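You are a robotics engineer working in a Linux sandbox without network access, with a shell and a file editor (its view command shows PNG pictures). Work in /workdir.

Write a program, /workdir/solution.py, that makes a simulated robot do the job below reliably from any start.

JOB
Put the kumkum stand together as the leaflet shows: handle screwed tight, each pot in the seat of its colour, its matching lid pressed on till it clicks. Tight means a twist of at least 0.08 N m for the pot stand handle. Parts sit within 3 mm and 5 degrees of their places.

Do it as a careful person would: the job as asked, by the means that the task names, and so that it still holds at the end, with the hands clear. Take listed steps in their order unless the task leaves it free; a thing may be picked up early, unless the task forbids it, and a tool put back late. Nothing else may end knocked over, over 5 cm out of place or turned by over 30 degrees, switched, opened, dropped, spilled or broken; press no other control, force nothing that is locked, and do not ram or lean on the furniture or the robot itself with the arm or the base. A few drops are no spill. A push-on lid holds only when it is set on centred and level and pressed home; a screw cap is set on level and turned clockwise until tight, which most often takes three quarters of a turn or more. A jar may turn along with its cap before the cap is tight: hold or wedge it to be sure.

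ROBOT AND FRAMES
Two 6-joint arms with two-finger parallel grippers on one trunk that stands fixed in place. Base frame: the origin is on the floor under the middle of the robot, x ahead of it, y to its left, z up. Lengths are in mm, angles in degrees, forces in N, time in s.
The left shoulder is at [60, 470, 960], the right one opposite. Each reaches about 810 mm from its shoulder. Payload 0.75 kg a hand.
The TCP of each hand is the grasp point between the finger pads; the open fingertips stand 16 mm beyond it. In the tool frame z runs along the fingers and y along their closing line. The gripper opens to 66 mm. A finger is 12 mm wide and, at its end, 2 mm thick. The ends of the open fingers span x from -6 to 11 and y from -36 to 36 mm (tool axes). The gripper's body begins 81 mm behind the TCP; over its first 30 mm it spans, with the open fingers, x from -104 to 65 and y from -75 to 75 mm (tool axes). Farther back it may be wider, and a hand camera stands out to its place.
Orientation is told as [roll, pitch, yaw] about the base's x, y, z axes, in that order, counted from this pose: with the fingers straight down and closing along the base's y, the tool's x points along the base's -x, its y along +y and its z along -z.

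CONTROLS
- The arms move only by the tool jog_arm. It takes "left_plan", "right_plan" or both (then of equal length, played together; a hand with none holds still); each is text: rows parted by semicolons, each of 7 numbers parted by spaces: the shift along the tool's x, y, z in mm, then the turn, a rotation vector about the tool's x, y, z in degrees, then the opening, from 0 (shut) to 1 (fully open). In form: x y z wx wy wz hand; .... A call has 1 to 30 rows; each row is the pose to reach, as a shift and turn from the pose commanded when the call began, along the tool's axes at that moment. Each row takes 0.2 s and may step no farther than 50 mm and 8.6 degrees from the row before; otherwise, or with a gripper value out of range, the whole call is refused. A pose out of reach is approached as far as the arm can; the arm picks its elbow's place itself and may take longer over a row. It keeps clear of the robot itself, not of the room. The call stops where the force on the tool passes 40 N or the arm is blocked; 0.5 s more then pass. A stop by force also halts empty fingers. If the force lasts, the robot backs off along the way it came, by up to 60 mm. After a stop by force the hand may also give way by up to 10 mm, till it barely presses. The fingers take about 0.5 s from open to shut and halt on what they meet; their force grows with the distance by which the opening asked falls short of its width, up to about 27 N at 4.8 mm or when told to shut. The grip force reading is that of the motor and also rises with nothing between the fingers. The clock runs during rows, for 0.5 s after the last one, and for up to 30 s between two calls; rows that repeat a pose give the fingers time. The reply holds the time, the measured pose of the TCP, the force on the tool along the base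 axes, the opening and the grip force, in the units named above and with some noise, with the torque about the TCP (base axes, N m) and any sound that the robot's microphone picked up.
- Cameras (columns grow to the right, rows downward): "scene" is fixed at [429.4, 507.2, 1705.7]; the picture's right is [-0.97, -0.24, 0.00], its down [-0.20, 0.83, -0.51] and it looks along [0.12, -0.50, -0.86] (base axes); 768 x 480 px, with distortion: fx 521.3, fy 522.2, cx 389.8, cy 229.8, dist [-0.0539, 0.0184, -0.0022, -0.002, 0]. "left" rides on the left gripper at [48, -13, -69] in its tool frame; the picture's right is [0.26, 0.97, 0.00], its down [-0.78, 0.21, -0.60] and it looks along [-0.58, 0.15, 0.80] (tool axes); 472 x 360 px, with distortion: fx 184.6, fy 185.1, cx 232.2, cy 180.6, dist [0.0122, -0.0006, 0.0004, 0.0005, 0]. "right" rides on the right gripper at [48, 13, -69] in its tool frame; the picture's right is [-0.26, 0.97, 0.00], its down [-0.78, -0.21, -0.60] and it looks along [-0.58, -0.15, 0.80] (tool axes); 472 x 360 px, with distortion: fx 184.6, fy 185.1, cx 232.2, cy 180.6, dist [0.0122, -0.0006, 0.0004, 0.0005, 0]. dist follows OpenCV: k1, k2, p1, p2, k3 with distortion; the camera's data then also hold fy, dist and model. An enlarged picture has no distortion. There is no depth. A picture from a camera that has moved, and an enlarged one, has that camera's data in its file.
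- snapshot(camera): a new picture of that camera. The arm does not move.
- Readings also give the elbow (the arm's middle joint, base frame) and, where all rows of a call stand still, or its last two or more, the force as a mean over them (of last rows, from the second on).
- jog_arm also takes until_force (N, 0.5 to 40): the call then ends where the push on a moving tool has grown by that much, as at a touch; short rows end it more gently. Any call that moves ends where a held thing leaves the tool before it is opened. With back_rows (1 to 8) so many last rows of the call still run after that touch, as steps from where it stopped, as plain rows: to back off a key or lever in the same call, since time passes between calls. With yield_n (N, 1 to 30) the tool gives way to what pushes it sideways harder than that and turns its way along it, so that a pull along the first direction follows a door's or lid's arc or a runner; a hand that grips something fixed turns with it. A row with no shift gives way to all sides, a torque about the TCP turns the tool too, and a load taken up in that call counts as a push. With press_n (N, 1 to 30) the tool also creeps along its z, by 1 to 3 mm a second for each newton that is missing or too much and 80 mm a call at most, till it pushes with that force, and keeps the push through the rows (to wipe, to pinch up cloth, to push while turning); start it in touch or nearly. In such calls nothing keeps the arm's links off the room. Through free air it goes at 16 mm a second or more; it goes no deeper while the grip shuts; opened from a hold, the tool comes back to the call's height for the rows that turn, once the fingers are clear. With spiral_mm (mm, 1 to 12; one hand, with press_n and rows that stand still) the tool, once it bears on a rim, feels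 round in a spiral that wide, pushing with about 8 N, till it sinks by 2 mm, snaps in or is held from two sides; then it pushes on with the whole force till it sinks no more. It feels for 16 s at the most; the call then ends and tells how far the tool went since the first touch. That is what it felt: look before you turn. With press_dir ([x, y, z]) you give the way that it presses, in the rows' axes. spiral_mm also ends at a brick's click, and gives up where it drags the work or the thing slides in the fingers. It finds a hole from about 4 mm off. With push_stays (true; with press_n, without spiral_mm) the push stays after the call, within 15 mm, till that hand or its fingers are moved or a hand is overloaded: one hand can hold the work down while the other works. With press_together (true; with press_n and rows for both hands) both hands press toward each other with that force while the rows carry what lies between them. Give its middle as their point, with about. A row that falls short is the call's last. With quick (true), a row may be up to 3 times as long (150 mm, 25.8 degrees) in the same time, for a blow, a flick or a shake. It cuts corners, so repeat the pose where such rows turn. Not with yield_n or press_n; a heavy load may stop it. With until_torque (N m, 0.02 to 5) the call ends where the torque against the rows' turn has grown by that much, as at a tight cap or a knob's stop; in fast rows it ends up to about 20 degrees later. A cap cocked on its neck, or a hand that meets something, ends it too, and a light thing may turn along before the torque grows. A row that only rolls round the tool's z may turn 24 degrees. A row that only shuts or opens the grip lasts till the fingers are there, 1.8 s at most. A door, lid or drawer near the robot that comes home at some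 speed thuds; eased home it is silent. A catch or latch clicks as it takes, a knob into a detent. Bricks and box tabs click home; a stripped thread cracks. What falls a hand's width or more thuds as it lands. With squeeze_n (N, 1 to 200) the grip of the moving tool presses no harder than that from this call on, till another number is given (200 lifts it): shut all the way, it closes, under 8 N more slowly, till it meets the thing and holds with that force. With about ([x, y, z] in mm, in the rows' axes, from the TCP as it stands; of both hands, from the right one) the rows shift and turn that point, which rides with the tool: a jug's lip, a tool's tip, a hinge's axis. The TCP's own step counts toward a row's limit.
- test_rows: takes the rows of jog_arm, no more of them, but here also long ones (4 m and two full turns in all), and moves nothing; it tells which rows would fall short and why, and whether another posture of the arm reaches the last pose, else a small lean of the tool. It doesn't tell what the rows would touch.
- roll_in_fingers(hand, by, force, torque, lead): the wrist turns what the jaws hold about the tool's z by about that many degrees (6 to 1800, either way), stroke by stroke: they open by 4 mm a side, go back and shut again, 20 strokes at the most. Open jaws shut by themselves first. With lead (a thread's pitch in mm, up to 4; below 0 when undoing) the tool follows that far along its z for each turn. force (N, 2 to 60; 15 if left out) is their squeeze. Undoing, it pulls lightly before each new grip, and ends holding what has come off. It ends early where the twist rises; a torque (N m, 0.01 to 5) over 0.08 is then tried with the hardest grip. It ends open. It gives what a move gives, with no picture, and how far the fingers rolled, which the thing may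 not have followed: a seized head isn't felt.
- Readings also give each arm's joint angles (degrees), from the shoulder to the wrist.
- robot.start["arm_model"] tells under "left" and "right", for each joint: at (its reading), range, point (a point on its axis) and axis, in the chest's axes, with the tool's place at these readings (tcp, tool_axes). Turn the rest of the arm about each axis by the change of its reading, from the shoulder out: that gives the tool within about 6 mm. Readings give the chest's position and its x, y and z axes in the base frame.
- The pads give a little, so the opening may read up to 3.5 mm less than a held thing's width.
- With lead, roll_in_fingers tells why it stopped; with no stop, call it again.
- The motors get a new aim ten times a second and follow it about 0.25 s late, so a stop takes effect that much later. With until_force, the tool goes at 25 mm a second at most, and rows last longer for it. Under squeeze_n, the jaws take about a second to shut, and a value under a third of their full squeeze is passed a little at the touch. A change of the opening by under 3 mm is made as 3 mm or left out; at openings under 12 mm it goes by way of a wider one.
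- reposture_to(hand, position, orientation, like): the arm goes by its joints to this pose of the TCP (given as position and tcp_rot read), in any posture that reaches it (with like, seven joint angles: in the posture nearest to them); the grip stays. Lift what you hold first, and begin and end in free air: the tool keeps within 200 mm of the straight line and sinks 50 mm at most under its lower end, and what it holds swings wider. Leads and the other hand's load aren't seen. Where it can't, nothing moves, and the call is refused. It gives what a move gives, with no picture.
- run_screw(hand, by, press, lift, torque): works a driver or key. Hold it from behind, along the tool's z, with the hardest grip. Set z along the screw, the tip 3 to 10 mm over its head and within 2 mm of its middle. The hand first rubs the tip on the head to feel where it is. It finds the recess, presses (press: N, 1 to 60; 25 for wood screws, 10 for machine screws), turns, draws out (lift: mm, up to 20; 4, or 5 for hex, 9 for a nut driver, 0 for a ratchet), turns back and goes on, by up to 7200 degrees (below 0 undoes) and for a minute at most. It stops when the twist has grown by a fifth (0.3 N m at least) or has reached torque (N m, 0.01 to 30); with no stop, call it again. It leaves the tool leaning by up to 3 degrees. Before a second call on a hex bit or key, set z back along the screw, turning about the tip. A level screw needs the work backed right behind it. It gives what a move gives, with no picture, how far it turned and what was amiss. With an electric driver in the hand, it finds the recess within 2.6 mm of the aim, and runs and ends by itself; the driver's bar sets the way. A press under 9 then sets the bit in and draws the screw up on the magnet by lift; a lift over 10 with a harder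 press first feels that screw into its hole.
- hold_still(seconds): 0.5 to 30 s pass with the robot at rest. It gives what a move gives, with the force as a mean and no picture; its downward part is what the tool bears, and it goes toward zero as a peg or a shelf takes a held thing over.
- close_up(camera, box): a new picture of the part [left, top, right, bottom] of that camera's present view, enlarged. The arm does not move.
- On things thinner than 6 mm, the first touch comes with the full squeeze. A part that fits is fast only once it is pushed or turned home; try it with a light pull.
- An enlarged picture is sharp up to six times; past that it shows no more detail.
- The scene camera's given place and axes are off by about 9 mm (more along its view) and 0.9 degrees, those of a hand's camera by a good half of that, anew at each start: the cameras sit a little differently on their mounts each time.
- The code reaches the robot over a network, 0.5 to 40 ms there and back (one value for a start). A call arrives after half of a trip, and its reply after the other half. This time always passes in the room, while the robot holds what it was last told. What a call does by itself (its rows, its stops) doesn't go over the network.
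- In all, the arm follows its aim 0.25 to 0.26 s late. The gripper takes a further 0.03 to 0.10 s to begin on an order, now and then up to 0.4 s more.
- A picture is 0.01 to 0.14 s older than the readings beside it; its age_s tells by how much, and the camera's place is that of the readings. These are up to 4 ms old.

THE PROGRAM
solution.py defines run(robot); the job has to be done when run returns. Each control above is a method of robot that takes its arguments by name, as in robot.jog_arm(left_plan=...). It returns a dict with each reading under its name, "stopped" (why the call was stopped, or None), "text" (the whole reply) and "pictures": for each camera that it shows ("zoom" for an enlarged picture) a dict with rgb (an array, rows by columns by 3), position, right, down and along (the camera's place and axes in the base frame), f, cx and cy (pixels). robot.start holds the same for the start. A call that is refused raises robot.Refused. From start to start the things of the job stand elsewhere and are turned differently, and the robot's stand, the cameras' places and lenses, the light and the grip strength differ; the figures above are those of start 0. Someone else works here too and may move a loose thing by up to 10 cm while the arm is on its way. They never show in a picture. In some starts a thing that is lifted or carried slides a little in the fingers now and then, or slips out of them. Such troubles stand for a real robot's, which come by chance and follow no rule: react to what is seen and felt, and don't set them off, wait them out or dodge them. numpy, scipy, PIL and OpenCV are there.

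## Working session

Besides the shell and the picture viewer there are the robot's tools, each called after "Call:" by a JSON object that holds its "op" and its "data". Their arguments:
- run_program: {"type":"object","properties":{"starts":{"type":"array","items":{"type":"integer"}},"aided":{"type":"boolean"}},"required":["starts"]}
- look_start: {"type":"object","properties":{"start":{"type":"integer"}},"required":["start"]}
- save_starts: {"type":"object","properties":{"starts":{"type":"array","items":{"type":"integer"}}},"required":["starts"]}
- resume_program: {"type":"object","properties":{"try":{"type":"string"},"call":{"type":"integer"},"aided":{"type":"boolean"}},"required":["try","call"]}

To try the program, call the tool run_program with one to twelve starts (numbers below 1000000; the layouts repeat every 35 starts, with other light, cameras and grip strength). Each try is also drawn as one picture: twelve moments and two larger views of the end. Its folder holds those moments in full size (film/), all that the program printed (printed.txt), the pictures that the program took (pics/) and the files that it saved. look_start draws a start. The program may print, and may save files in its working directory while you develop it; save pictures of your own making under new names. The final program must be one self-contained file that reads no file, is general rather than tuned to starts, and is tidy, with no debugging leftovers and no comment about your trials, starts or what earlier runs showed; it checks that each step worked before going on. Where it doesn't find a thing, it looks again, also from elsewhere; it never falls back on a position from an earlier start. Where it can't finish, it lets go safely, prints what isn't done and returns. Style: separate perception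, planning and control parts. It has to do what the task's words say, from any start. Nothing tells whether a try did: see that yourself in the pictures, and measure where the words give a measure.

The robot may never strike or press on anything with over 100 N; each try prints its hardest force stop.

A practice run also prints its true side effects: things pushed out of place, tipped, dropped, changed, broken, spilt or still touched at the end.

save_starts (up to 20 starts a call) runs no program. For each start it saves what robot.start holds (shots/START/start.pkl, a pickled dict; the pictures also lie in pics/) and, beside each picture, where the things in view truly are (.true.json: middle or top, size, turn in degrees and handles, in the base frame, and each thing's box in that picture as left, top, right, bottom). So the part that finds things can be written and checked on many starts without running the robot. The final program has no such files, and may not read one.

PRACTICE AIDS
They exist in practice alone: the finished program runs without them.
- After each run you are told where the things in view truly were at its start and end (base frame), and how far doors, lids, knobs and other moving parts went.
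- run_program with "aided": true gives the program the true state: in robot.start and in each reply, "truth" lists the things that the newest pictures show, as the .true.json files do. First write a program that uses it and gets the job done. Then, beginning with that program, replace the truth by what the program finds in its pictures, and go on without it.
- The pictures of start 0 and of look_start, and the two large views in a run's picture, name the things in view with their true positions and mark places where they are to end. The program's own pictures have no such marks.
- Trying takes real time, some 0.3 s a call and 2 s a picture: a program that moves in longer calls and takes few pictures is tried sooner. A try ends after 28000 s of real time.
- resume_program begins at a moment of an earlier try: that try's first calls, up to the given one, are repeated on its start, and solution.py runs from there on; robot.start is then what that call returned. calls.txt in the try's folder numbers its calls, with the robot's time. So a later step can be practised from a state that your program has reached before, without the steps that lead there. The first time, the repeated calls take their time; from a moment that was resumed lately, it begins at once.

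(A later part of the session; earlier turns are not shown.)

```bash
cd /workdir; cat src/c_vision.py
```

```text
# ----------------------------------------------------------------------------------------
# Perception: finding and measuring shapes in pictures
# ----------------------------------------------------------------------------------------

# Edges of a finger in the tool frame, y counted from its pad: the tip, the back and the front.
FINGER_EDGES = np.array([[(7.4, 0.1, 16), (-2.4, 0.1, 16)],
                         [(-2.4, 0.1, 16), (-16.6, 4.0, -24)],
                         [(7.4, 2.05, 16), (13.6, 14.55, -14)]])
FINGER_HULLS = (np.array([(7.4, 0, 16), (7.4, 2, 16), (-2.4, 0, 16), (-30, 7, -62), (-30, 34, -62),
                          (20, 27, -44), (17, 3, -30), (20, 34, -62)]),
                np.array([(17, 3, -30), (27, 5, -48), (27, 26, -46), (22, 36, -46), (10, 36, -58), (10, 5, -58)]))


def given_camera(picture):
    axes = np.array([picture["right"], picture["down"], picture["along"]], float).T
    return pose(picture["position"], Rotation.from_matrix(axes).as_matrix())


class View:
    """A picture without distortion, and the pose of the camera that took it."""

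    def __init__(self, picture, camera):
        self.camera, self.eye = camera, camera[:3, 3]
        self.focal, self.middle = picture["f"], np.array([picture["cx"], picture["cy"]])
        rgb = np.ascontiguousarray(picture["rgb"])
        self.size = np.array(rgb.shape[1::-1])
        self.clear = np.ones(rgb.shape[:2], np.uint8)
        if picture.get("dist") is not None:
            ideal = np.array([[self.focal, 0, self.middle[0]], [0, self.focal, self.middle[1]], [0, 0, 1.0]])
            lens = ideal.copy()
            lens[1, 1] = picture.get("fy", self.focal)
            rgb, self.clear = (cv2.undistort(image, lens, np.array(picture["dist"], float), None, ideal)
                               for image in (rgb, self.clear))
        self.clear = cv2.erode(self.clear, np.ones((5, 5), np.uint8), borderValue=0)
        self.rgb = rgb
        red, green, blue = cv2.split(cv2.GaussianBlur(np.log(rgb.astype(np.float32) + 20), (0, 0), 0.8))
        self.features = cv2.merge([(red + green + blue) * 0.45, (red - green) * 2.0, (green - blue) * 1.5])
        self.paint = self._paint(cv2.GaussianBlur(rgb.astype(np.float32), (0, 0), 0.8))
        self.fields = {}

    def seen_from(self, camera):
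        """The same picture, with its camera's pose told in another frame."""
        other = copy.copy(self)
        other.camera, other.eye = camera, camera[:3, 3]
        return other

    @staticmethod
    def _paint(rgb):
        """How surely each pixel is red, yellow or green paint rather than wood, metal or paper."""
        red, green, blue = cv2.split(np.log(rgb + 6))
        warm, sunny = red - green, green - blue
        redness = (warm - 0.5 * np.maximum(sunny, 0) - 0.5) / 0.35
        yellowness = (sunny - 0.6 * np.maximum(warm, 0) - 0.62) / 0.4
        greenness = (-warm - 0.08) / 0.25
        return np.clip(cv2.merge([redness, yellowness, greenness]), 0, 1)

    def project(self, points):
        local = (points - self.eye) @ self.camera[:3, :3]
        return local[..., :2] / np.maximum(local[..., 2:], 1.0) * self.focal + self.middle

    def rays(self, pixels):
        return np.c_[(pixels - self.middle) / self.focal, np.ones(len(pixels))] @ self.camera[:3, :3].T

    def pixels_per_mm(self, point):
        return self.focal / max((point - self.eye) @ self.camera[:3, 2], 1.0)

    def normals(self, points, tangents):
        along = self.project(points + 0.1 * tangents) - self.project(points)
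        return along[..., ::-1] * [1, -1] / np.maximum(np.linalg.norm(along, axis=-1, keepdims=True), 1e-9)

    def shows(self, pixels):
        column, row = np.moveaxis(np.clip(np.round(pixels), 0, self.size - 1).astype(int), -1, 0)
        return self.clear[row, column] > 0

    def mask_fingers(self, tool, opening):
        for way in (1, -1):
            for hull in FINGER_HULLS:
                corners = self.project(apply(tool, (hull + [0, opening / 2, 0]) * [1, way, 1]))
                polygon = cv2.convexHull(np.clip(corners, -2e4, 2e4).astype(np.int32))
                cv2.fillConvexPoly(self.clear, polygon, 0)
                cv2.polylines(self.clear, [polygon], True, 0, int(2.5 * self.pixels_per_mm(tool[:3, 3])) + 2)

    def edge_field(self, blur):
        """At each pixel the direction (as a doubled angle) and the clarity of an edge nearby."""
        level = round(3 * np.log2(max(blur, 0.5)))
        if level not in self.fields:
            self.fields[level] = self._edge_field(2 ** (level / 3))
        return self.fields[level]

    def _edge_field(self, blur):
        smooth = cv2.GaussianBlur(self.features, (0, 0), max(0.5 * blur, 0.3))
        scale = np.hypot(0.8, 0.5 * blur) / 8
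        dx, dy = cv2.Sobel(smooth, -1, 1, 0, scale=scale), cv2.Sobel(smooth, -1, 0, 1, scale=scale)
        xx, xy, yy = ((a * b).sum(axis=2) for a, b in ((dx, dx), (dx, dy), (dy, dy)))
        energy = xx + yy + 1e-9
        field = cv2.merge([xx - yy, 2 * xy]) / (energy + 0.06 * np.sqrt(energy))[..., None]
        return cv2.GaussianBlur(field, (0, 0), max(0.4 * blur, 0.3))

    def nearest_edges(self, pixels, normals, reach):
        """Along each normal: the offset of the likeliest edge in pixels, and its clarity (0 to 1)."""
        offsets = np.arange(-reach - 1, reach + 1.01, 0.5)
        profiles = sample(self.features, pixels[:, None] + normals[:, None] * offsets[:, None])
        slopes, offsets = np.linalg.norm(profiles[:, 2:] - profiles[:, :-2], axis=2), offsets[2:-2]
        before, here, after = slopes[:, :-2], slopes[:, 1:-1], slopes[:, 2:]
        merit = ((here >= after) & (here > before)) * here / (here + 0.1) * np.exp(-(offsets / reach) ** 2 / 0.72)
        best = np.arange(len(pixels)), merit.argmax(axis=1)
        before, here, after = before[best], here[best], after[best]
        found = offsets[best[1]] + np.clip(0.25 * (before - after) / np.minimum(before - 2 * here + after, -1e-6), -1, 1)
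        return found, (merit[best] > 0) * here ** 2 / (here ** 2 + 0.04 ** 2)


def sample(image, pixels):
    pixels = pixels.astype(np.float32)
    return cv2.remap(image, pixels[..., 0], pixels[..., 1], cv2.INTER_LINEAR)


def unhidden(view, points, others):
    """Which of these points (base frame) no other (shape, pose) hides."""
    free = np.ones(len(points), bool)
    for shape, frame in others:
        back = inverse(frame)
        free &= ~shape.hides(apply(back, points), apply(back, view.eye))
    return free


def seen_outline(view, shape, frame, spacing, others=()):
    """The shape's outline (in its own frame), less what other things hide."""
    points, tangents = shape.outline(apply(inverse(frame), view.eye), spacing)
    free = unhidden(view, apply(frame, points), others)
    return points[free], tangents[free]


def edge_scores(view, field, points, tangents, shifts):
    """How well a shifted outline lies on edges, and which share of it is in the picture."""
    normals = view.normals(points, tangents)
    pixels = view.project(points + shifts[:, None])
    shown = view.shows(pixels)
    doubled = np.c_[normals[:, 0] ** 2 - normals[:, 1] ** 2, 2 * normals[:, 0] * normals[:, 1]]
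    agreement = np.sum(sample(field, pixels) * doubled, axis=2) * shown
    return agreement.sum(axis=1) / np.maximum(shown.sum(axis=1), 0.7 * len(points)), shown.mean(axis=1)


def paint_scores(view, points, colours, shifts):
    """How much paint shows where it should, less what shows where it should not."""
    if not (colours >= 0).any():
        return np.full(len(shifts), 0.25)
    pixels = view.project(points + shifts[:, None])
    shown, paint = view.shows(pixels), sample(view.paint, pixels)
    own = np.unique(colours[colours >= 0])
    painted = shown & (colours >= 0)
    hits = (paint[:, range(len(colours)), colours] * painted).sum(axis=1)
    strays = sum((paint[..., colour] * shown)[:, colours != colour].sum(axis=1) for colour in own) / len(own)
    unknown = 0.03 * len(points)
    return ((hits + 0.25 * unknown) / (painted.sum(axis=1) + unknown)
            - strays / np.maximum((shown & (colours < 0)).sum(axis=1), 20))


def seen_skin(view, shape, frame, others=()):
    """Surface points with their colours, and a ring of bare ground around the shape (base frame)."""
    eye = apply(inverse(frame), view.eye)
    points, colours = shape.skin(eye, 4.0 if shape.is_round else 7.0)
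    ring = np.array([heading(angle) for angle in range(0, 360, 8)]) * (shape.radius + 6)
    ring = np.vstack([ring, ring + UP * shape.height / 2])
    ring = ring[~shape.hides(ring, eye) & ~shape.hides(2 * ring - eye, eye)]
    points, colours = apply(frame, np.vstack([points, ring])), np.r_[colours, np.full(len(ring), -1)]
    free = unhidden(view, points, others)
    return points[free], colours[free]


def match_scores(view, field, shape, frame, shifts, others=()):
    """How much the picture looks like the shape at each shift from the pose."""
    points, tangents = seen_outline(view, shape, frame, 2.5 if shape.is_round else 6.0, others)
    if len(points) < 12:
        return np.zeros(len(shifts))
    edges, _ = edge_scores(view, field, apply(frame, points), tangents @ frame[:3, :3].T, shifts)
    return edges + 0.6 * paint_scores(view, *seen_skin(view, shape, frame, others), shifts)


def grid(*axes):
    return np.stack(np.meshgrid(*axes, indexing="ij"), axis=-1).reshape(-1, len(axes))


def steps(reach, step):
    count = int(np.ceil(reach / step))
    return np.arange(-count, count + 1) * step


def search_near(view, shape, frame, reach, others=(), spin=0.0, depth=0.06, level=True):
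    """The best match within reach (mm, across the line of sight) and spin (degrees), coarse to fine.
    With level, the shape is expected to have kept its height rather than its distance."""
    for step in (np.clip(reach / 9, 1.0, 1.4 if shape.is_round else 4.0), 0.7):
        middle = shape.middle(frame)
        sight = unit(middle - view.eye)
        across = unit(np.cross(sight, view.camera[:3, 1]))
        far = depth * np.linalg.norm(middle - view.eye)
        sideways = np.array([across, np.cross(sight, across)])
        sideways -= level * np.outer(sideways[:, 2], sight) / min(sight[2], -0.5)
        amounts = grid(steps(reach, step), steps(reach, step), np.linspace(-far, far, 5))
        shifts = amounts @ np.vstack([sideways, sight])
        field = view.edge_field(step * view.pixels_per_mm(middle))
        axis = UP if shape.is_round else frame[:3, 2]
        turned = [turned_about(frame, middle, turn(axis * angle))
                  for angle in steps(spin, max((5 if shape.is_round else 1.5) * step, spin / 40))]
        scores = np.array([match_scores(view, field, shape, each, shifts, others) for each in turned])
        scores -= 0.04 * (amounts[:, 2] / far) ** 2
        best_turn, best_shift = np.unravel_index(scores.argmax(), scores.shape)
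        frame = shifted(turned[best_turn], shifts[best_shift])
        reach, spin, depth = 1.2 * step, min(spin, max(0.7 * step, spin / 70)), depth / 3
    return frame


def scan(view, shape, around, reach, count, attitudes):
    """The poses on a level in which the picture looks most like a round shape, best first."""
    tile, step = 63.0, 3.0
    shifts = grid(steps(tile / 2, step), steps(tile / 2, step), [0.0])
    found = []
    for middle in around + grid(steps(reach - tile / 2, tile), steps(reach - tile / 2, tile), [0.0]):
        scale = view.pixels_per_mm(middle)
        if on_table(middle, tile / 2) and 0.3 < scale < 20 and view.shows(view.project(middle + shifts)).any():
            for frame in (resting(shape, middle, axes) for axes in attitudes):
                scores = match_scores(view, view.edge_field(step * scale), shape, frame, shifts)
                found.append((scores.max(), shifted(frame, shifts[scores.argmax()])))
    frames = []
    for _, frame in sorted(found, key=lambda each: -each[0]):
        if all(np.linalg.norm(pose_error(frame, other) * [1, 1, 1, 0.5, 0.5, 0.5]) > 15 for other in frames):
            frames.append(frame)
        if len(frames) == count:
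            break
    return frames


def stand_guesses(view, fitted, around, reach, count):
    """Poses of the stand that pairs of seats suggest, best first."""
    seats = {colour: scan(view, seat_shape(colour, fitted), around, reach + SEAT_CIRCLE, 4) for colour in COLOURS}
    shape, found = stand_shape(fitted), []
    for first, second in itertools.combinations(COLOURS, 2):
        span = seat_middle(second) - seat_middle(first)
        for a, b in itertools.product(seats[first], seats[second]):
            if abs(np.linalg.norm(b - a) / np.linalg.norm(span) - 1) < 0.2:
                axes = turn(UP * (bearing(b - a) - bearing(span)))
                frame = pose((a + b) / 2 - axes @ (seat_middle(first) + span / 2), axes)
                field = view.edge_field(5 * view.pixels_per_mm(frame[:3, 3]))
                found.append((match_scores(view, field, shape, frame, np.zeros((1, 3)))[0], frame))
    return [frame for _, frame in sorted(found, key=lambda each: -each[0])[:count]]


def snap_to_edges(views, outline, frame, prior, doubt, reaches, pivot):
    """Moves a pose till an outline lies on the pictures' edges.

    outline(view, frame) gives points and tangents in the frame. The pose is drawn toward the
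    prior, which has the given doubt (mm and degrees, base axes, at the pivot). Returns the
    pose, the share of the outline that lies on an edge, and how many points were in sight."""
    frame, prior = frame @ pose(pivot), prior @ pose(pivot)
    firmness = np.diag(1.0 / np.square(doubt))
    support = count = 0
    for turn_number, reach in enumerate(reaches):
        if turn_number % 3 == 0:
            outlines = [outline(view, frame @ pose(-pivot)) for view in views]
        matrix, vector = firmness.copy(), firmness @ pose_error(frame, prior)
        support = count = 0
        for view, (points, tangents) in zip(views, outlines):
            points = apply(frame, points - pivot)
            shown = view.shows(view.project(points))
            if not shown.any():
                continue
            points, tangents = points[shown], tangents[shown] @ frame[:3, :3].T
            pixels, normals, scale = view.project(points), view.normals(points, tangents), view.pixels_per_mm(frame[:3, 3])
            offsets, clarity = view.nearest_edges(pixels, normals, max(reach * scale, 1.8))
            pull = np.stack([np.sum((view.project(points + 0.1 * axis) - pixels) * normals, axis=1) / 0.1
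                             for axis in np.eye(3)], axis=1)
            rows = np.c_[pull, np.radians(np.cross(points - frame[:3, 3], pull))]
            weights = clarity / (1 + (offsets / max(0.4 * reach * scale, 0.6)) ** 2) / (0.8 + (0.4 * scale) ** 2)
            matrix += rows.T @ (rows * weights[:, None])
            vector += rows.T @ (weights * offsets)
            support += np.sum(clarity * (np.abs(offsets) < max(0.35 * scale, 0.7)))
            count += len(points)
        frame = nudged(frame, np.linalg.solve(matrix, vector))
    return frame @ pose(-pivot), support / max(count, 1), count


Sighting = namedtuple("Sighting", "frame support length paint")
SNAP_REACHES = (2.5, 2.0, 2.0, 1.5, 1.5, 1.2, 1.0, 1.0, 0.8, 0.7, 0.7, 0.6)


def measure(view, shape, frame, prior, doubt, others=(), reaches=SNAP_REACHES):
    """The shape's pose in all six degrees of freedom, from a close guess."""
    spacing = 1.2 if shape.is_round else 2.0
    frame, support, count = snap_to_edges(
        [view], lambda each, at: seen_outline(each, shape, at, spacing, others), frame, prior, doubt, reaches,
        UP * shape.height / 2)
    paint = paint_scores(view, *seen_skin(view, shape, frame, others), np.zeros((1, 3)))[0]
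    return Sighting(frame, support, count * spacing, paint)


def locate_fingers(view, opening):
    """From a view given in the tool's frame: where the open fingers truly are in that frame."""
    points, tangents = [], []
    for way in (1, -1):
        for start, end in (FINGER_EDGES + [0, opening / 2, 0]) * [1, way, 1]:
            shares = np.linspace(0.08, 0.92, int(np.linalg.norm(end - start)))
            points += list(start + shares[:, None] * (end - start))
            tangents += [unit(end - start)] * len(shares)
    points, tangents = np.array(points), np.array(tangents)
    shifts = grid(steps(14, 1.4), steps(12, 1.5), steps(16, 2.0))
    scores, _ = edge_scores(view, view.edge_field(1.5 * view.pixels_per_mm(np.zeros(3))), points, tangents, shifts)
    frame, support, _ = snap_to_edges([view], lambda *_: (points, tangents), pose(shifts[scores.argmax()]), np.eye(4),
                                      [8, 8, 8, 0.3, 0.3, 0.3], SNAP_REACHES, np.zeros(3))
    return frame, support


def merit(sighting):
    return sighting.support + 0.5 * sighting.paint


def locate_in_hand(view, shape, expected):
    """From a view given in the tool's frame: a held part, which may have slid or swung."""
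    sightings = []
    for swing, reach in ((0, 6), (0, 14), (12, 8), (-12, 8), (24, 8), (-24, 8)):
        guess = turned_about(expected, UP * 10, turn([0, swing, 0]))
        near = search_near(view, shape, guess, reach, depth=reach / 150, level=False)
        sightings.append(measure(view, shape, near, guess, [4, 1, 3, 2, 4, 4]))
        if sightings[-1].support > 0.65 and not swing:
            break
    return max(sightings, key=merit)


def is_home(frame, place, slack=1.0):
    return (np.linalg.norm(frame[:3, 3] - place[:3, 3]) < 3 * slack
            and angle_between(frame[:3, 2], place[:3, 2]) < 5 * slack)


class Bench:
    """What is known of the things on the table, and how to tell them in a view.

    Each loose thing has the pose at which it was last seen, and the merit of that sighting;
    a thing without a merit is no longer known to be there."""

    LEAST = {"stand": (0.45, 0.15), "handle": (0.5, 0.0), "pot": (0.45, 0.15), "lid": (0.55, 0.3)}
    SURE = {"stand": 0.85, "handle": 0.77, "pot": 0.9, "lid": 1.05}
    OUTLINE = {"stand": 800, "handle": 180, "pot": 260, "lid": 160}

    def __init__(self):
        self.poses, self.merits = {}, {}
        self.fitted = ()

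    def shape(self, thing):
        return stand_shape(self.fitted) if thing == STAND else part_shape(thing)

    def place(self, part):
        return self.poses[STAND] @ pose(place_of(*part))

    def knows(self, thing):
        return thing in self.merits

    def is_sure(self, thing):
        return self.merits.get(thing, 0.0) >= self.SURE[thing.kind]

    def doubt(self, thing):
        self.merits.pop(thing, None)

    def remove(self, thing):
        self.poses.pop(thing, None)
        self.doubt(thing)

    def enter(self, thing, frame, score=None):
        """Notes where a thing is, and drops what was less surely seen in the same place."""
        self.poses[thing], self.merits[thing] = frame, score or self.SURE[thing.kind]
        for rival in self.rivals(thing, frame):
            if rival != STAND and not (thing == STAND and self.is_sure(rival)):
                self.remove(rival)

    def fit(self, part):
        """From now on the part counts as a piece of the stand."""
        self.remove(part)
        self.fitted = tuple(dict.fromkeys(self.fitted + (part,)))

    def loosen(self, part, frame):
        self.fitted = tuple(other for other in self.fitted if other != part)
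        self.enter(part, frame)

    def rivals(self, thing, frame):
        """The known things that are where this one would be."""
        shape = self.shape(thing)
        return [other for other in self.merits if other != thing
                and level_distance(shape.middle(frame), self.shape(other).middle(self.poses[other]))
                < 0.7 * (shape.radius + self.shape(other).radius)]

    def others(self, thing, frame):
        """The things that may hide this one."""
        rivals = set(self.rivals(thing, frame)) - {STAND}
        return [(self.shape(other), self.poses[other]) for other in self.merits if other != thing and other not in rivals]

    def convincing(self, thing, sighting):
        support, paint = self.LEAST[thing.kind]
        support -= 0.2 * max(sighting.paint - 0.35, 0)
        return sighting.support > support and sighting.paint > paint and sighting.length > 70

    def plausible(self, thing, sighting):
        """Whether a new sighting is on the table, shows most of the thing, and is not better
        explained by another thing."""
        point = self.shape(thing).middle(sighting.frame)
        point[2] = sighting.frame[2, 3] - 15 * has_fallen(sighting.frame)
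        claims = [self.merits[rival] for rival in self.rivals(thing, sighting.frame) if STAND not in (thing, rival)]
        if thing != STAND and self.knows(STAND) and level_distance(point, self.poses[STAND][:3, 3]) < 115:
            claims.append(self.SURE[thing.kind])
        return (on_table(point, 30) and abs(point[2] - TRAY_Z) < 40 and sighting.length > self.OUTLINE[thing.kind]
                and merit(sighting) > max(claims, default=0.0))

    def sight(self, view, thing, guess, reach, held=(), depth=0.06, spin=6.0, doubt=(25, 25, 15, 3, 3, 10)):
        """The best match of a thing near a guess."""
        shape, others = self.shape(thing), self.others(thing, guess) + list(held)
        near = search_near(view, shape, guess, reach, others, spin=spin * (thing == STAND or has_fallen(guess)), depth=depth)
        return measure(view, shape, near, guess, doubt, others)

    def candidates(self, view, thing, around, held=(), fallen=False):
        """Poses around a point at which a wide view may show the thing, best first."""
        reach = 155 if fallen else 190
        if thing == STAND:
            guesses = stand_guesses(view, self.fitted, np.r_[around[:2], TABLE_Z], reach, 2)
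        else:
            attitudes = [leaning(lean, toward) for lean in FALLEN_LEANS[thing.kind]
                         for toward in range(0, 360 if lean < 180 else 1, 10 if thing == HANDLE else 24)]
            attitudes = attitudes if fallen else [np.eye(3)]
            guesses = scan(view, self.shape(thing), np.r_[around[:2], TRAY_Z], reach, 8 if fallen else 4, attitudes)
        support, paint = self.LEAST[thing.kind]
        sightings = sorted((self.sight(view, thing, guess, 8, held, 0.08) for guess in guesses), key=merit, reverse=True)
        return [each.frame for each in sightings
                if each.support > 0.7 * support and each.paint > paint and self.plausible(thing, each)][:2]

    def sight_in_place(self, view, part):
        """A part that should be in its place on the stand, or else leans there; None if it is not seen."""
        shape, place = part_shape(part), self.place(part)
        others = [(stand_shape(tuple(other for other in self.fitted if other != part)), self.poses[STAND])]

        def best_of(guesses):
            return max((measure(view, shape, guess, prior, [3, 3, 3, 4, 4, 4], others) for guess, prior in guesses), key=merit)

        best = best_of([(place, place), (search_near(view, shape, place, 8, others), place)])
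        if best.support < 0.6:
            cocked = [place @ pose(UP * 3, leaning(lean, toward)) for lean in (7, 13) for toward in range(0, 360, 30)]
            best = max(best, best_of(zip(cocked, cocked)), key=lambda each: merit(each) + 0.1 * (each is best))
        return best if best.support > self.LEAST[part.kind][0] and best.paint > 0.08 and best.length > 70 else None
```

```bash
cd /workdir; cat src/d_kinematics.py src/e_planning.py
```

```text
# ----------------------------------------------------------------------------------------
# Planning: the arm's kinematics
# ----------------------------------------------------------------------------------------

FINGERS_DOWN = np.diag([-1.0, 1.0, -1.0])
MOVING_JOINTS = [0, 1, 3, 4, 5, 6]
WRIST_TO_TOOL = 200.0


def tool_axes(yaw, tilt=0.0, tilt_toward=None):
    """The tool turned by yaw, its fingers leaning by tilt toward a bearing (its own, if none)."""
    toward = heading(yaw if tilt_toward is None else tilt_toward)
    return turn(np.cross(toward, UP) * tilt) @ turn(UP * yaw) @ FINGERS_DOWN


def read_tool(reply, side):
    axes = Rotation.from_euler("xyz", reply[side + "_tcp_rot"], degrees=True).as_matrix()
    return pose(reply[side + "_position"], axes @ FINGERS_DOWN)


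class Chain:
    """Forward and inverse kinematics of one arm, in the base frame."""

    def __init__(self, start, side):
        model = start["arm_model"][side]
        chest = pose(start["chest position"], np.array(start["chest axes"]).T)
        self.home = np.array(model["at"])[MOVING_JOINTS]
        self.limits = np.array(model["range"])[MOVING_JOINTS]
        self.points = apply(chest, np.array(model["point"])[MOVING_JOINTS])
        self.axes = np.array([unit(chest[:3, :3] @ model["axis"][i]) for i in MOVING_JOINTS])
        axes = Rotation.from_matrix(np.array(model["tool_axes"]).T).as_matrix()
        self.home_tool = chest @ pose(model["tcp"], axes)
        self.shoulder = self.points[1]
        self.waist_sign = np.sign(self.axes[0] @ UP)
        self.roll_sign = np.sign(self.axes[5] @ self.home_tool[:3, 2])

    def forward(self, joints):
        """The tool's pose, and its motion (mm, degrees) for one degree of each joint."""
        frame, points, axes = np.eye(4), np.zeros((6, 3)), np.zeros((6, 3))
        turns = turn(self.axes * (joints - self.home)[:, None])
        for i in range(6):
            points[i], axes[i] = apply(frame, self.points[i]), frame[:3, :3] @ self.axes[i]
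            frame = frame @ pose(self.points[i] - turns[i] @ self.points[i], turns[i])
        tool = frame @ self.home_tool
        return tool, np.vstack([np.radians(np.cross(axes, tool[:3, 3] - points)).T, axes.T])

    def tool(self, joints):
        return self.forward(joints)[0]

    def solve(self, goal, joints):
        """Joint angles for the goal, near the given ones; None if there are none."""
        joints = np.array(joints, float)
        weights = np.array([1, 1, 1, 4, 4, 4.0])
        for _ in range(60):
            tool, jacobian = self.forward(joints)
            error = pose_error(tool, goal) * weights
            if np.linalg.norm(error) < 0.01:
                return joints
            jacobian = jacobian * weights[:, None]
            step = np.linalg.solve(jacobian.T @ jacobian + 0.02 * np.eye(6), jacobian.T @ error)
            joints += step * min(1.0, 20.0 / np.abs(step).max())
        return None

    def posture(self, goal, spare=0.0):
        """Joint angles for the goal with the elbow up, and with about this much reach to spare;
        None if there are none."""
        wrist = apply(goal, -UP * WRIST_TO_TOOL) - self.shoulder
        if not 230 + spare < np.linalg.norm(wrist) < 595 - spare:
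            return None
        roll = wrap(bearing(wrist) - bearing(goal[:3, 1]) + 90)
        joints = self.solve(goal, [self.waist_sign * bearing(wrist), 25, 75, 0, 70, self.roll_sign * roll])
        if joints is None:
            return None
        joints[5] = wrap(joints[5])
        room = min((joints - self.limits[:, 0]).min(), (self.limits[:, 1] - joints).min())
        return joints if room > 3 + spare / 5 and abs(joints[3]) < 80 and joints[4] > 10 + spare / 2 else None

    def raised(self, tool, height):
        """The tool lifted by this much, and leaning back toward the shoulder if it has to."""
        tool = shifted(tool, UP * height)
        axis = np.cross(unit((tool[:3, 3] - self.shoulder) * [1, 1, 0]), UP)
        leaning = (turned_about(tool, tool[:3, 3], turn(axis * lean)) for lean in (0, 4, 8, 14, 20, -8))
        return next((each for each in leaning if self.posture(each) is not None), tool)

    def glide(self, start, end, step):
        """The tool's poses between two postures, for a gently begun and ended move that keeps
        height and lean steady."""
        first, last = self.tool(start), self.tool(end)
        spin = self.waist_sign * (end[0] - start[0]) - self.roll_sign * (end[5] - start[5])
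        spin += wrap(bearing(last[:3, 1]) - bearing(first[:3, 1]) - spin)
        rest = turn_vector(first[:3, :3].T @ turn(-UP * spin) @ last[:3, :3])
        wrists = [apply(tool, -UP * WRIST_TO_TOOL) for tool in (first, last)]
        length = max(np.linalg.norm(last[:3, 3] - first[:3, 3]), np.linalg.norm(wrists[1] - wrists[0])) / step
        count = int(np.ceil(1.5 * max(length, (abs(spin) + np.linalg.norm(rest)) / 7.5))) + 1
        for share in np.arange(1, count) / count:
            share = share ** 2 * (3 - 2 * share)
            axes = turn(UP * spin * share) @ first[:3, :3] @ turn(rest * share)
            position = wrists[0] + (wrists[1] - wrists[0]) * share + axes[:, 2] * WRIST_TO_TOOL
            position[2] = first[2, 3] + (last[2, 3] - first[2, 3]) * share
            yield share, pose(position, axes)

    def path(self, start, end, step):
        """Joint angles along the glide between two postures."""
        path = [start]
        for share, tool in self.glide(start, end, step):
            joints = self.solve(tool, path[-1])
            path.append(start + (end - start) * share if joints is None else joints)
        return path[1:] + [end]


# ----------------------------------------------------------------------------------------
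# Planning: where to look from, how to grasp, and ways that touch nothing
# ----------------------------------------------------------------------------------------

FULL_OPENING = 66.0
SPARE = 16.0
WORK_SPOT = np.array([310.0, 10.0, TABLE_Z])
TRUNK_FRONT, TRUNK_TOP = 178.0, 850.0
PART_TILTS, STAND_TILTS = range(12, 42, 4), range(16, 50, 4)

# How a thing is taken: the height on it that the pads meet, that point in the tool's frame,
# the thing's width there, and the opening with which the fingers come and go.
Grip = namedtuple("Grip", "height pad width opening")
GRIPS = {"stand": Grip(24.5, (2.5, 0, 11.5), 7.8, 28.0), "handle": Grip(64.7, (0, 0, 4), 25.0, 50.0),
         "pot": Grip(19.0, (2.0, 0, 9), 46.6, FULL_OPENING), "lid": Grip(27.0, (2.5, 0, 11), 14.0, 36.0)}
FALLEN_GRIPS = {"handle": Grip(64.7, (2.5, 0, 10), 25.0, 40.0), "pot": GRIPS["pot"],
                "lid": Grip(5.0, (2.5, 0, 9), 45.4, FULL_OPENING)}

# The leans at which a part may be let go, to drop onto its underside.
SAFE_LEANS = {"handle": (0,), "pot": (0, 12, 24), "lid": (0, 20, 35, 48)}


def grip_for(bench, thing):
    """The stand is taken by its stud or, once that is on, by its handle."""
    if has_fallen(bench.poses[thing]):
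        return FALLEN_GRIPS[thing.kind]
    if thing == STAND and HANDLE in bench.fitted:
        return GRIPS["handle"]._replace(height=BOSS_TOP + GRIPS["handle"].height)
    return GRIPS[thing.kind]


@functools.cache
def gripper_points(opening):
    """Points all over the fingers, the camera and the front of the gripper's body (tool frame)."""
    points = []
    for z in np.linspace(16, -81, 10):
        back, front, thick = (np.interp(z, [-81, -44, -14, 16], edge)
                              for edge in ([-30, -24, -13, -2.4], [27, 27, 14, 7.4], [36, 28, 15, 2]))
        half = opening / 2 + np.array([0, thick / 2, thick])
        points.append(grid(np.linspace(back, front, 4), np.r_[half, -half], [z]))
    points.append(grid(np.linspace(31, 65, 3), np.linspace(-30, 30, 5), [-62]))
    points.append(grid(np.linspace(-104, 65, 12), np.linspace(-75, 75, 11), [-81]))
    return np.vstack(points)


def load_points(thing, in_hand):
    """Points around the underside and at the top of a held part (tool frame)."""
    shape = part_shape(thing)
    return apply(in_hand, [heading(angle) * shape.radius for angle in range(0, 360, 20)] + [UP * shape.height])


def posts(bench, but=()):
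    """What stands on the table, as upright cylinders: x, y, radius and the height of the top."""
    frames = {**bench.poses, **{part: bench.place(part) for part in bench.fitted}}
    rows = [(0, 0, 0, 0)]
    for thing, frame in frames.items():
        shape = stand_shape() if thing == STAND else part_shape(thing)
        x, y, z = shape.middle(frame)
        if thing in but:
            continue
        if has_fallen(frame):
            rows.append((x, y, max(shape.radius, shape.height / 2) + 4, z + shape.radius))
        else:
            rows.append((x, y, shape.radius, frame[2, 3] + (SEAT_TOP if thing == STAND else shape.height)))
    return np.array(rows)


def clearance(tool, points, obstacles):
    """The least gap between these points of the tool and the obstacles, between the hand and the
    trunk, or between the gripper's body and the table."""
    gripper = gripper_points(FULL_OPENING)
    points, hand = apply(tool, points)[:, None], apply(tool, gripper)
    beside = np.linalg.norm(points[..., :2] - obstacles[:, :2], axis=2) - obstacles[:, 2]
    return min(np.maximum(beside, points[..., 2] - obstacles[:, 3]).min(),
               np.maximum(hand[:, 0] - TRUNK_FRONT, hand[:, 2] - TRUNK_TOP).min(),
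               hand[gripper[:, 2] < -50, 2].min() - TRAY_Z)


def strain(joints):
    """How awkward a posture is: the arm stretched out, or the wrist straight or twisted."""
    return max(55 - joints[2], 0) * 0.3 + max(30 - joints[4], 0) * 0.3 + abs(joints[3]) * 0.03 + abs(joints[5]) * 0.01


def best_pose(chain, choices, points, obstacles, room, shifts=(UP * 50,), spare=SPARE):
    """Of (cost, tool pose) pairs, the cheapest pose that leaves this much room and has reach to
    spare, also when shifted."""
    best, lowest = None, np.inf
    for cost, tool in sorted(choices, key=lambda choice: choice[0]):
        free = clearance(tool, points, obstacles) if cost < lowest else 0.0
        cost += max(18 - free, 0)
        joints = chain.posture(tool, spare) if free > room and cost < lowest else None
        if joints is not None and cost + strain(joints) < lowest:
            if all(chain.posture(shifted(tool, shift), spare) is not None for shift in shifts):
                best, lowest = tool, cost + strain(joints)
    return best


def grasp_pose(grip, frame, axes):
    return pose(apply(frame, UP * grip.height) - axes @ grip.pad, axes)


def plan_grasp(chain, bench, thing, tilts):
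    """The tool's pose for taking a thing, as upright as may be; None if it is out of reach."""
    frame, grip = bench.poses[thing], grip_for(bench, thing)
    if has_fallen(frame):
        return plan_fallen_grasp(chain, bench, thing)
    azimuth = bearing(frame[:3, 3] - chain.shoulder)
    choices = [(0.6 * tilt + 0.05 * abs(swing), grasp_pose(grip, frame, tool_axes(azimuth + swing, tilt)))
               for tilt in tilts for swing in range(-60, 61, 15)]
    points = gripper_points(grip.opening)
    if thing == STAND:
        return best_pose(chain, choices, points, posts(bench, [STAND, HANDLE]), 5.0, (UP * 50, WORK_SPOT - frame[:3, 3]))
    return best_pose(chain, choices, points, posts(bench, [thing]), 5.0)


def plan_placing(chain, bench, thing, in_hand, target, view=None):
    """The tool's pose that sets a held thing on the target, turned as suits the arm; or None.
    With a view (in the tool's frame), poses that show more of the stand are preferred."""
    tools = [target @ pose(rotation=turn(UP * angle)) @ inverse(in_hand) for angle in range(0, 360, 10)]
    costs = np.zeros(len(tools))
    if view:
        for i, tool in enumerate(tools):
            stand = inverse(shifted(tool, UP * 15)) @ bench.poses[STAND]
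            points, _ = seen_outline(view, bench.shape(STAND), stand, 8.0, [(part_shape(thing), in_hand)])
            costs[i] = max(100 - view.shows(view.project(apply(stand, points))).sum(), 0) * 0.2
    points = gripper_points(GRIPS[thing.kind].opening)
    obstacles = posts(bench, [STAND, thing, Thing("pot", thing.colour)])
    for room, spare in ((8.0, SPARE), (4.0, SPARE / 3))[:2 if view else 1]:
        tool = best_pose(chain, zip(costs, tools), points, obstacles, room, spare=spare)
        if tool is not None:
            return tool
    return None


def placeable_tilts(chain, bench, part):
    """The leans of the tool with which a part can be held when it is put in its place."""
    def placeable(tilt):
        in_hand = inverse(grasp_pose(GRIPS[part.kind], np.eye(4), tool_axes(0, tilt)))
        return plan_placing(chain, bench, part, in_hand, bench.place(part)) is not None

    return [tilt for tilt in PART_TILTS if placeable(tilt)]


def aligned(tool, in_hand, target):
    """The tool's pose, turned as little as may be, that puts a held round thing on the target."""
    held = tool @ in_hand
    return shifted(turned_about(tool, held[:3, 3], turn_between(held[:3, 2], target[:3, 2])), target[:3, 3] - held[:3, 3])


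def vantage(chain, mount, point, distance, swing=0.0):
    """A pose from which the hand's camera sees the point aslant, clear of the fingers; or None."""
    for tilt, far in itertools.product((22, 14, 30, 6, 40), (distance, 1.3 * distance)):
        axes = tool_axes(bearing(point - chain.shoulder) + swing, tilt)
        tool = pose(point - axes @ (unit(np.array([-0.4, 0, 1])) * far + mount[:3, 3]), axes)
        if abs(apply(tool, -UP * WRIST_TO_TOOL)[1]) < 430 and chain.posture(tool, SPARE) is not None:
            return tool
    return None


def lookouts(hints):
    """Points of the table to look at, with the swing of the look: the hints, then all over."""
    sweep = [(510, 220), (510, -240), (510, -10), (330, -150), (330, 150), (600, 330), (600, -350)]
    return [(np.r_[point[:2], TRAY_Z], swing) for swings in ((0, 35), (-35, 60))
            for points in (hints, sweep) for swing in swings for point in points]


def plan_laying(chain, bench, part, tool, frame, opening, upright):
    """The tool's pose for putting down on a free spot a part that it holds at this pose: upright,
    or else lying better than it did: less overturned, or with its top toward the arm. None if
    there is no such pose."""
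    spot = free_spot(bench, part, chain.shoulder, tool[:3, 3])
    leans = SAFE_LEANS[part.kind] if upright else FALLEN_LEANS[part.kind][:2]
    choices = []
    for lean, toward in itertools.product(leans, bearing(tool[:3, 1]) + np.array([90, -90])):
        if angle_between(frame[:3, 2], leaning(lean, toward)[:, 2]) > 125:
            continue
        axes = turn_between(frame[:3, 2], leaning(lean, toward)[:, 2]) @ frame[:3, :3]
        any_way = upright or lean < angle_between(frame[:3, 2], UP) - 20
        for swing in range(0, 360, 15) if any_way else (30, -30, 50, -50):
            laid = resting(part_shape(part), spot, turn(UP * (bearing(chain.shoulder - spot) + swing - toward)) @ axes)
            goal = laid @ inverse(frame) @ tool
            tilt = angle_between(goal[:3, 2], -UP)
            choices += [(0.4 * lean + 0.3 * tilt, goal)] * int(tilt < 75)
    return best_pose(chain, choices, gripper_points(opening), posts(bench, [part]), 5.0, spare=SPARE / 2)


def plan_fallen_grasp(chain, bench, part):
    """The tool's pose for taking a fallen part so that it can be put down upright or, failing
    that, laid better; None if it is out of reach."""
    frame, grip = bench.poses[part], FALLEN_GRIPS[part.kind]
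    towards = [bearing(frame[:3, 2])] if frame[2, 2] > -0.9 else range(0, 360, 30)
    tools = [grasp_pose(grip, frame, tool_axes(toward + flip, tilt, toward + 180))
             for tilt in (20, 30, 10, 40, 48, 0, -12, -24, -36) for toward in towards for flip in (0, 180)]
    points, obstacles = gripper_points(grip.opening), posts(bench, [part])
    tools = [tool for tool in tools if best_pose(chain, [(0, tool)], points, obstacles, 3.0, spare=SPARE / 2) is not None]
    return next((tool for upright in (True, False) for tool in tools
                 if plan_laying(chain, bench, part, tool, frame, grip.opening, upright) is not None), None)


def free_spot(bench, part, shoulder, near):
    """A bare place for a part on the robot's side of the table, close to a point and well within reach."""
    obstacles = posts(bench, [part])
    spots = grid([280, 310, 340], np.r_[-440:441:20], [TABLE_Z])
    gaps = (np.linalg.norm(spots[:, None, :2] - obstacles[:, :2], axis=2) - obstacles[:, 2]).min(axis=1)
    gaps = np.minimum(gaps, np.linalg.norm(spots - WORK_SPOT, axis=1) - stand_shape().radius)
    awkward = np.maximum(np.abs(np.linalg.norm((spots - shoulder)[:, :2], axis=1) - 420) - 70, 0)
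    return spots[np.argmin(np.linalg.norm(spots - near, axis=1) + 20 * np.maximum(85 - gaps, 0) + 20 * awkward)]


def askew(stand):
    """How far the stand is turned from having one seat point away from the robot."""
    return wrap(bearing(stand[:3, 0]), 120)


def plan_carry(chain, bench, tool):
    """Poses of the tool that take the held stand to the work spot, clear of the other things."""
    first = np.r_[bench.poses[STAND][:2, 3], TABLE_Z]
    others = posts(bench, [STAND, *bench.fitted])[:, :2]

    def cost(way):
        total = 0.0
        for a, b in zip(way, way[1:]):
            gaps = np.linalg.norm(np.linspace(a, b, 20)[:, None, :2] - others, axis=2).min(axis=1)
            total += np.linalg.norm(b - a) * (1 + np.mean(np.maximum(175 - gaps, 0) ** 2) / 100)
        return total

    ways = [[first, WORK_SPOT]] + [[first, WORK_SPOT + [45, y, 0], WORK_SPOT] for y in range(-120, 121, 15)]
    for way in sorted(ways, key=cost):
        tools = [shifted(tool, point - first) for point in way]
        if all(chain.posture(each) is not None for each in tools):
            break
    return tools


def plan_route(chain, joints, goal, points, obstacles, around, floor):
    """Postures that lead up, across and down to the goal, as low over the floor as leaves room
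    all the way. The way may swing round a point. None if there is no such way."""
    start = chain.tool(joints)
    lowest = floor + max(tool[2, 3] - apply(tool, points)[:, 2].min() for tool in (start, goal))
    turnings = [around + heading(angle) * radius for angle in range(0, 360, 30) for radius in (80, 125)]
    for height in lowest + np.array([0, 15, 36, 60, 85, 110, 150]):
        up, over = (chain.raised(tool, max(height - tool[2, 3], 0)) for tool in (start, goal))
        ends = [joints if up[2, 3] < start[2, 3] + 1 else chain.posture(up), chain.posture(over)]
        if any(end is None for end in ends):
            continue
        vias = [pose(np.r_[point[:2], over[2, 3]], over[:3, :3]) for point in turnings if on_table(point)]
        stops = shortest_way(chain, ends, [tool for tool in vias if clearance(tool, points, obstacles) > 16],
                             room_test(chain, (up, over), points, obstacles))
        if stops:
            return stops
    return None


def room_test(chain, ends, points, obstacles):
    """A test of whether the move between two postures is nowhere much tighter than the ends."""
    ends = [(tool[:3, 3], max(clearance(tool, points, obstacles), 6.0) - 1) for tool in ends]

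    def has_room(start, end):
        return all(clearance(tool, points, obstacles)
                   >= min([16.0] + [room + 0.1 * np.linalg.norm(point - tool[:3, 3]) for point, room in ends])
                   for _, tool in chain.glide(start, end, 22.0))

    return has_room


def shortest_way(chain, ends, vias, has_room):
    """Postures from one end to the other, by way of as few of these poses as need be; or None."""
    if has_room(*ends):
        return ends
    stops = ends + [joints for joints in map(chain.posture, vias) if joints is not None]
    places = [chain.tool(joints)[:3, 3] for joints in stops]
    queue, reached = [(0.0, 0.0, (0,))], set()
    while queue:
        _, length, way = heapq.heappop(queue)
        if way[-1] in reached or (len(way) > 1 and not has_room(stops[way[-2]], stops[way[-1]])):
            continue
        if way[-1] == 1:
            return [stops[i] for i in way]
        reached.add(way[-1])
        for i in set(range(len(stops))) - reached:
            farther = length + np.linalg.norm(places[i] - places[way[-1]]) + 40
            heapq.heappush(queue, (farther + np.linalg.norm(places[1] - places[i]), farther, way + (i,)))
    return None
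```

```bash
cd /workdir; cat src/f_control.py
```

```text
# ----------------------------------------------------------------------------------------
# Control: one arm with its camera
# ----------------------------------------------------------------------------------------

class Trouble(Exception):
    """A step did not work out; the message says what was seen or felt."""


class Arm:
    """Moves an arm whose joints are soft, rub, and read a little off.

    The true joint angles are the readings plus offsets, which are learnt from things that are
    seen to stand level. A joint comes to rest short of its aim by a lag, which depends on the
    way that it last moved and is learnt from the readings."""

    def __init__(self, robot, side):
        self.robot, self.side = robot, side
        self.chain = Chain(robot.start, side)
        self.offsets = np.zeros(6)
        self.offset_doubt = np.diag(np.square([0.8, 0.9, 1.3, 2.0, 2.5, 1.0]))
        self.lags = np.array([[-0.12, -1.7, -0.1, -0.15, -1.1, -0.15], [0.1, 0.05, 0.6, 0.15, -0.8, 0.15]])
        self.ways = np.zeros(6, int)
        self.read = self.chain.home
        self.clicks = 0
        self.note(robot.start)
        self.aim = self.read + self.lags.mean(axis=0)
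        self.opening = FULL_OPENING
        self.lens = robot.start["pictures"][side]
        self.given_mount = inverse(read_tool(robot.start, side)) @ given_camera(self.lens)
        self.mount, self.calibrated = self.given_mount, False
        self.calibrate_camera(self.lens)

    @property
    def joints(self):
        return self.read + self.offsets

    @property
    def tool(self):
        return self.chain.tool(self.joints)

    @property
    def width(self):
        return self.reply[self.side + "_grip_width"]

    @property
    def wrist(self):
        """How far the tool is rolled clockwise from the middle of its range."""
        return self.read[5] * self.chain.roll_sign

    def note(self, reply):
        self.reply = reply
        self.clicks += any(line.startswith("heard") and ("snap" in line or "click" in line)
                           for line in reply["text"].splitlines())
        self.read = np.array(reply[self.side + "_joint angles"])[MOVING_JOINTS]
        self._refine(read_tool(reply, self.side))
        return reply

    def _refine(self, read_pose):
        joints = self.chain.solve(read_pose, self.read)
        self.read = self.read if joints is None else joints

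    # Moving

    def play(self, aims, **options):
        """Sends the aims (joint angles as commanded) as rows, in as few calls as will do."""
        rows = [row for last, aim in zip([self.aim] + aims, aims) for row in self._rows_between(last, aim)]
        for begin in range(0, len(rows), 30):
            back = inverse(self.chain.tool(self.aim))
            moves = [back @ self.chain.tool(row) for row in rows[begin:begin + 30]]
            self.jog([np.r_[move[:3, 3], turn_vector(move)] for move in moves], **options)
            if self.reply["stopped"]:
                self.forget_aim()
                raise Trouble(f"the {self.side} arm stopped: {self.reply['stopped']}")
            short = re.search(r"short by ([\d.]+) mm", self.reply["text"])
            if short and float(short[1]) > 4:
                self.aim = self.read + self.lags[self.ways, range(6)]
                raise Trouble(f"the {self.side} arm fell short by {short[1]} mm")
            self.aim = rows[begin:begin + 30][-1]

    def _rows_between(self, last, aim):
        change = pose_error(self.chain.tool(last), self.chain.tool(aim))
        if np.linalg.norm(change[:3]) < 46 and np.linalg.norm(change[3:]) < 8.2:
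            return [aim]
        return self._rows_between(last, (last + aim) / 2) + self._rows_between((last + aim) / 2, aim)

    def jog(self, rows, **options):
        plan = ";".join(" ".join(f"{value:.3f}" for value in [*row, self.opening / FULL_OPENING]) for row in rows)
        return self.note(self.robot.jog_arm(**{self.side + "_plan": plan}, **options))

    def forget_aim(self):
        """After a call that chose its own aim, the next move has to learn it anew."""
        self.aim = self.read.copy()

    def follow(self, path, learn=True):
        """Leads the joints along a path of true angles, aiming ahead by their lags."""
        aims, last, aim = [], self.joints, self.aim
        for joints in path:
            moving = np.abs(joints - last) > 0.03
            self.ways = np.where(moving, joints > last, self.ways)
            aim = np.where(moving, joints - self.offsets + self.lags[self.ways, range(6)], aim)
            last = np.where(moving, joints, last)
            aims.append(aim)
        moved = aim != self.aim
        self.play(aims + aims[-1:])
        if learn:
            short = np.clip(last - self.joints, -2.5, 2.5) * moved
            self.lags += 0.5 * short
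            self.lags[self.ways, range(6)] += 0.2 * np.clip(short, -0.4, 0.4)

    def move(self, goal, step=28.0, learn=True):
        joints = self.chain.posture(goal)
        if joints is None:
            raise Trouble(f"the {self.side} arm does not reach {goal[:3, 3].round()}")
        self.follow(self.chain.path(self.joints, joints, step), learn)

    def settle(self, goal, within, point=(0, 0, 0), tries=4):
        """Moves to the goal till a point (tool frame) is this close to its place, seen from above."""
        for _ in range(tries):
            self.move(goal, step=8.0)
            error = apply(goal, point) - apply(self.tool, point)
            if np.linalg.norm(error * [1, 1, 0.5]) < within:
                break

    def lower(self, goal, beyond):
        """Sinks to the goal and at most this far beyond it, till something bears the load.
        Returns how far above the goal the tool has come to rest."""
        self.move(shifted(goal, -UP * beyond), step=3.0, learn=False)
        return self.tool[2, 3] - goal[2, 3]

    def relax(self):
        """Stops pressing on whatever the tool touches."""
        self.play([self.read + self.lags[self.ways, range(6)]] * 2)

    def rise(self, height):
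        self.move(self.chain.raised(self.tool, height), step=12.0)

    def press(self, force, rows=7):
        """Pushes straight down with this force; the push lasts till it is eased."""
        return self.jog(np.zeros((rows, 6)), press_n=force, press_dir=(-self.tool[2, :3]).round(4).tolist())

    def ease(self):
        self.press(1, rows=10)
        self.aim = self.read + self.lags[self.ways, range(6)]

    def twist(self, readings=0):
        """The torque against a clockwise turn of the tool: as last read, or a mean of new readings."""
        replies = [self.note(self.robot.hold_still(seconds=0.5)) for _ in range(readings)] or [self.reply]
        return -np.mean([reply[self.side + "_torque"] for reply in replies], axis=0) @ self.tool[:3, 2]

    def roll(self, angle, step, **options):
        """Turns the tool about its own axis. Returns whether the call ran to its end."""
        count = int(np.clip(np.ceil(abs(angle) / step), 1, 29))
        self.jog([(0, 0, 0, 0, 0, angle * min(k + 1, count) / count) for k in range(count + 1)], **options)
        if self.reply["stopped"]:
            self.forget_aim()
        else:
            self.aim = self.aim + [0, 0, 0, 0, 0, angle * self.chain.roll_sign]
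        return not self.reply["stopped"]

    def grip(self, opening, **options):
        self.opening = opening
        self.jog(np.zeros((3, 6)), **options)

    # Seeing

    def look(self, points=None):
        """A view that shows these points (base frame) as large as may be; with none, the widest."""
        if not self.calibrated and self.width > FULL_OPENING - 2:
            self.calibrate_camera(self.robot.snapshot(camera=self.side)["pictures"][self.side])
        size = np.array(self.lens["rgb"].shape[1::-1], float)
        middle, zoom = size / 2, 1.0
        if points is not None:
            local = apply(inverse(self.tool @ self.mount), points)
            pixels = local[:, :2] / np.maximum(local[:, 2:], 1) * self.lens["f"] + [self.lens["cx"], self.lens["cy"]]
            low, high = np.clip([pixels.min(axis=0), pixels.max(axis=0)], 0, size)
            zoom = np.clip((size / np.maximum(high - low, 1)).min(), 1, 5)
            middle = np.clip((low + high) / 2, size / zoom / 2, size - size / zoom / 2)
        box = np.round(np.r_[middle - size / zoom / 2, middle + size / zoom / 2]).astype(int).tolist()
        picture = self.robot.close_up(camera=self.side, box=box)["pictures"]["zoom"]
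        self._refine(given_camera(picture) @ inverse(self.given_mount))
        view = View(picture, self.tool @ self.mount)
        view.mask_fingers(self.tool, self.width)
        return view

    def field_of_view(self, opening):
        """What the camera can see past the fingers, as a view in the tool's frame."""
        view = View(self.lens, self.mount)
        view.mask_fingers(np.eye(4), opening)
        return view

    def calibrate_camera(self, picture):
        """Finds the camera's true place on the gripper from a picture of the open fingers."""
        fingers, support = locate_fingers(View(picture, self.given_mount), self.width)
        if support > 0.7:
            self.mount, self.calibrated = inverse(fingers) @ self.given_mount, True

    def learn_level(self, frame, height, doubt):
        """Corrects the offsets by a thing that was seen at this pose and is known to stand level
        at this height (doubt: of its height and its lean). Returns its corrected pose."""
        tool, jacobian = self.chain.forward(self.joints)
        rise = jacobian[2] + np.radians(np.cross(jacobian[3:].T, frame[:3, 3] - tool[:3, 3]))[:, 2]
        rows = np.array([rise, jacobian[3], jacobian[4]])
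        errors = np.r_[height - frame[2, 3], turn_vector(turn_between(frame[:3, 2], UP))[:2]]
        self.offset_doubt += np.diag(np.square([0.0, 0.04, 0.06, 0.12, 0.12, 0.0]))
        noise = np.diag(np.square([doubt[0], doubt[1], doubt[1]]))
        gain = self.offset_doubt @ rows.T @ np.linalg.inv(rows @ self.offset_doubt @ rows.T + noise)
        self.offsets = self.offsets + gain @ errors
        self.offset_doubt -= gain @ rows @ self.offset_doubt
        return self.tool @ inverse(tool) @ frame
```

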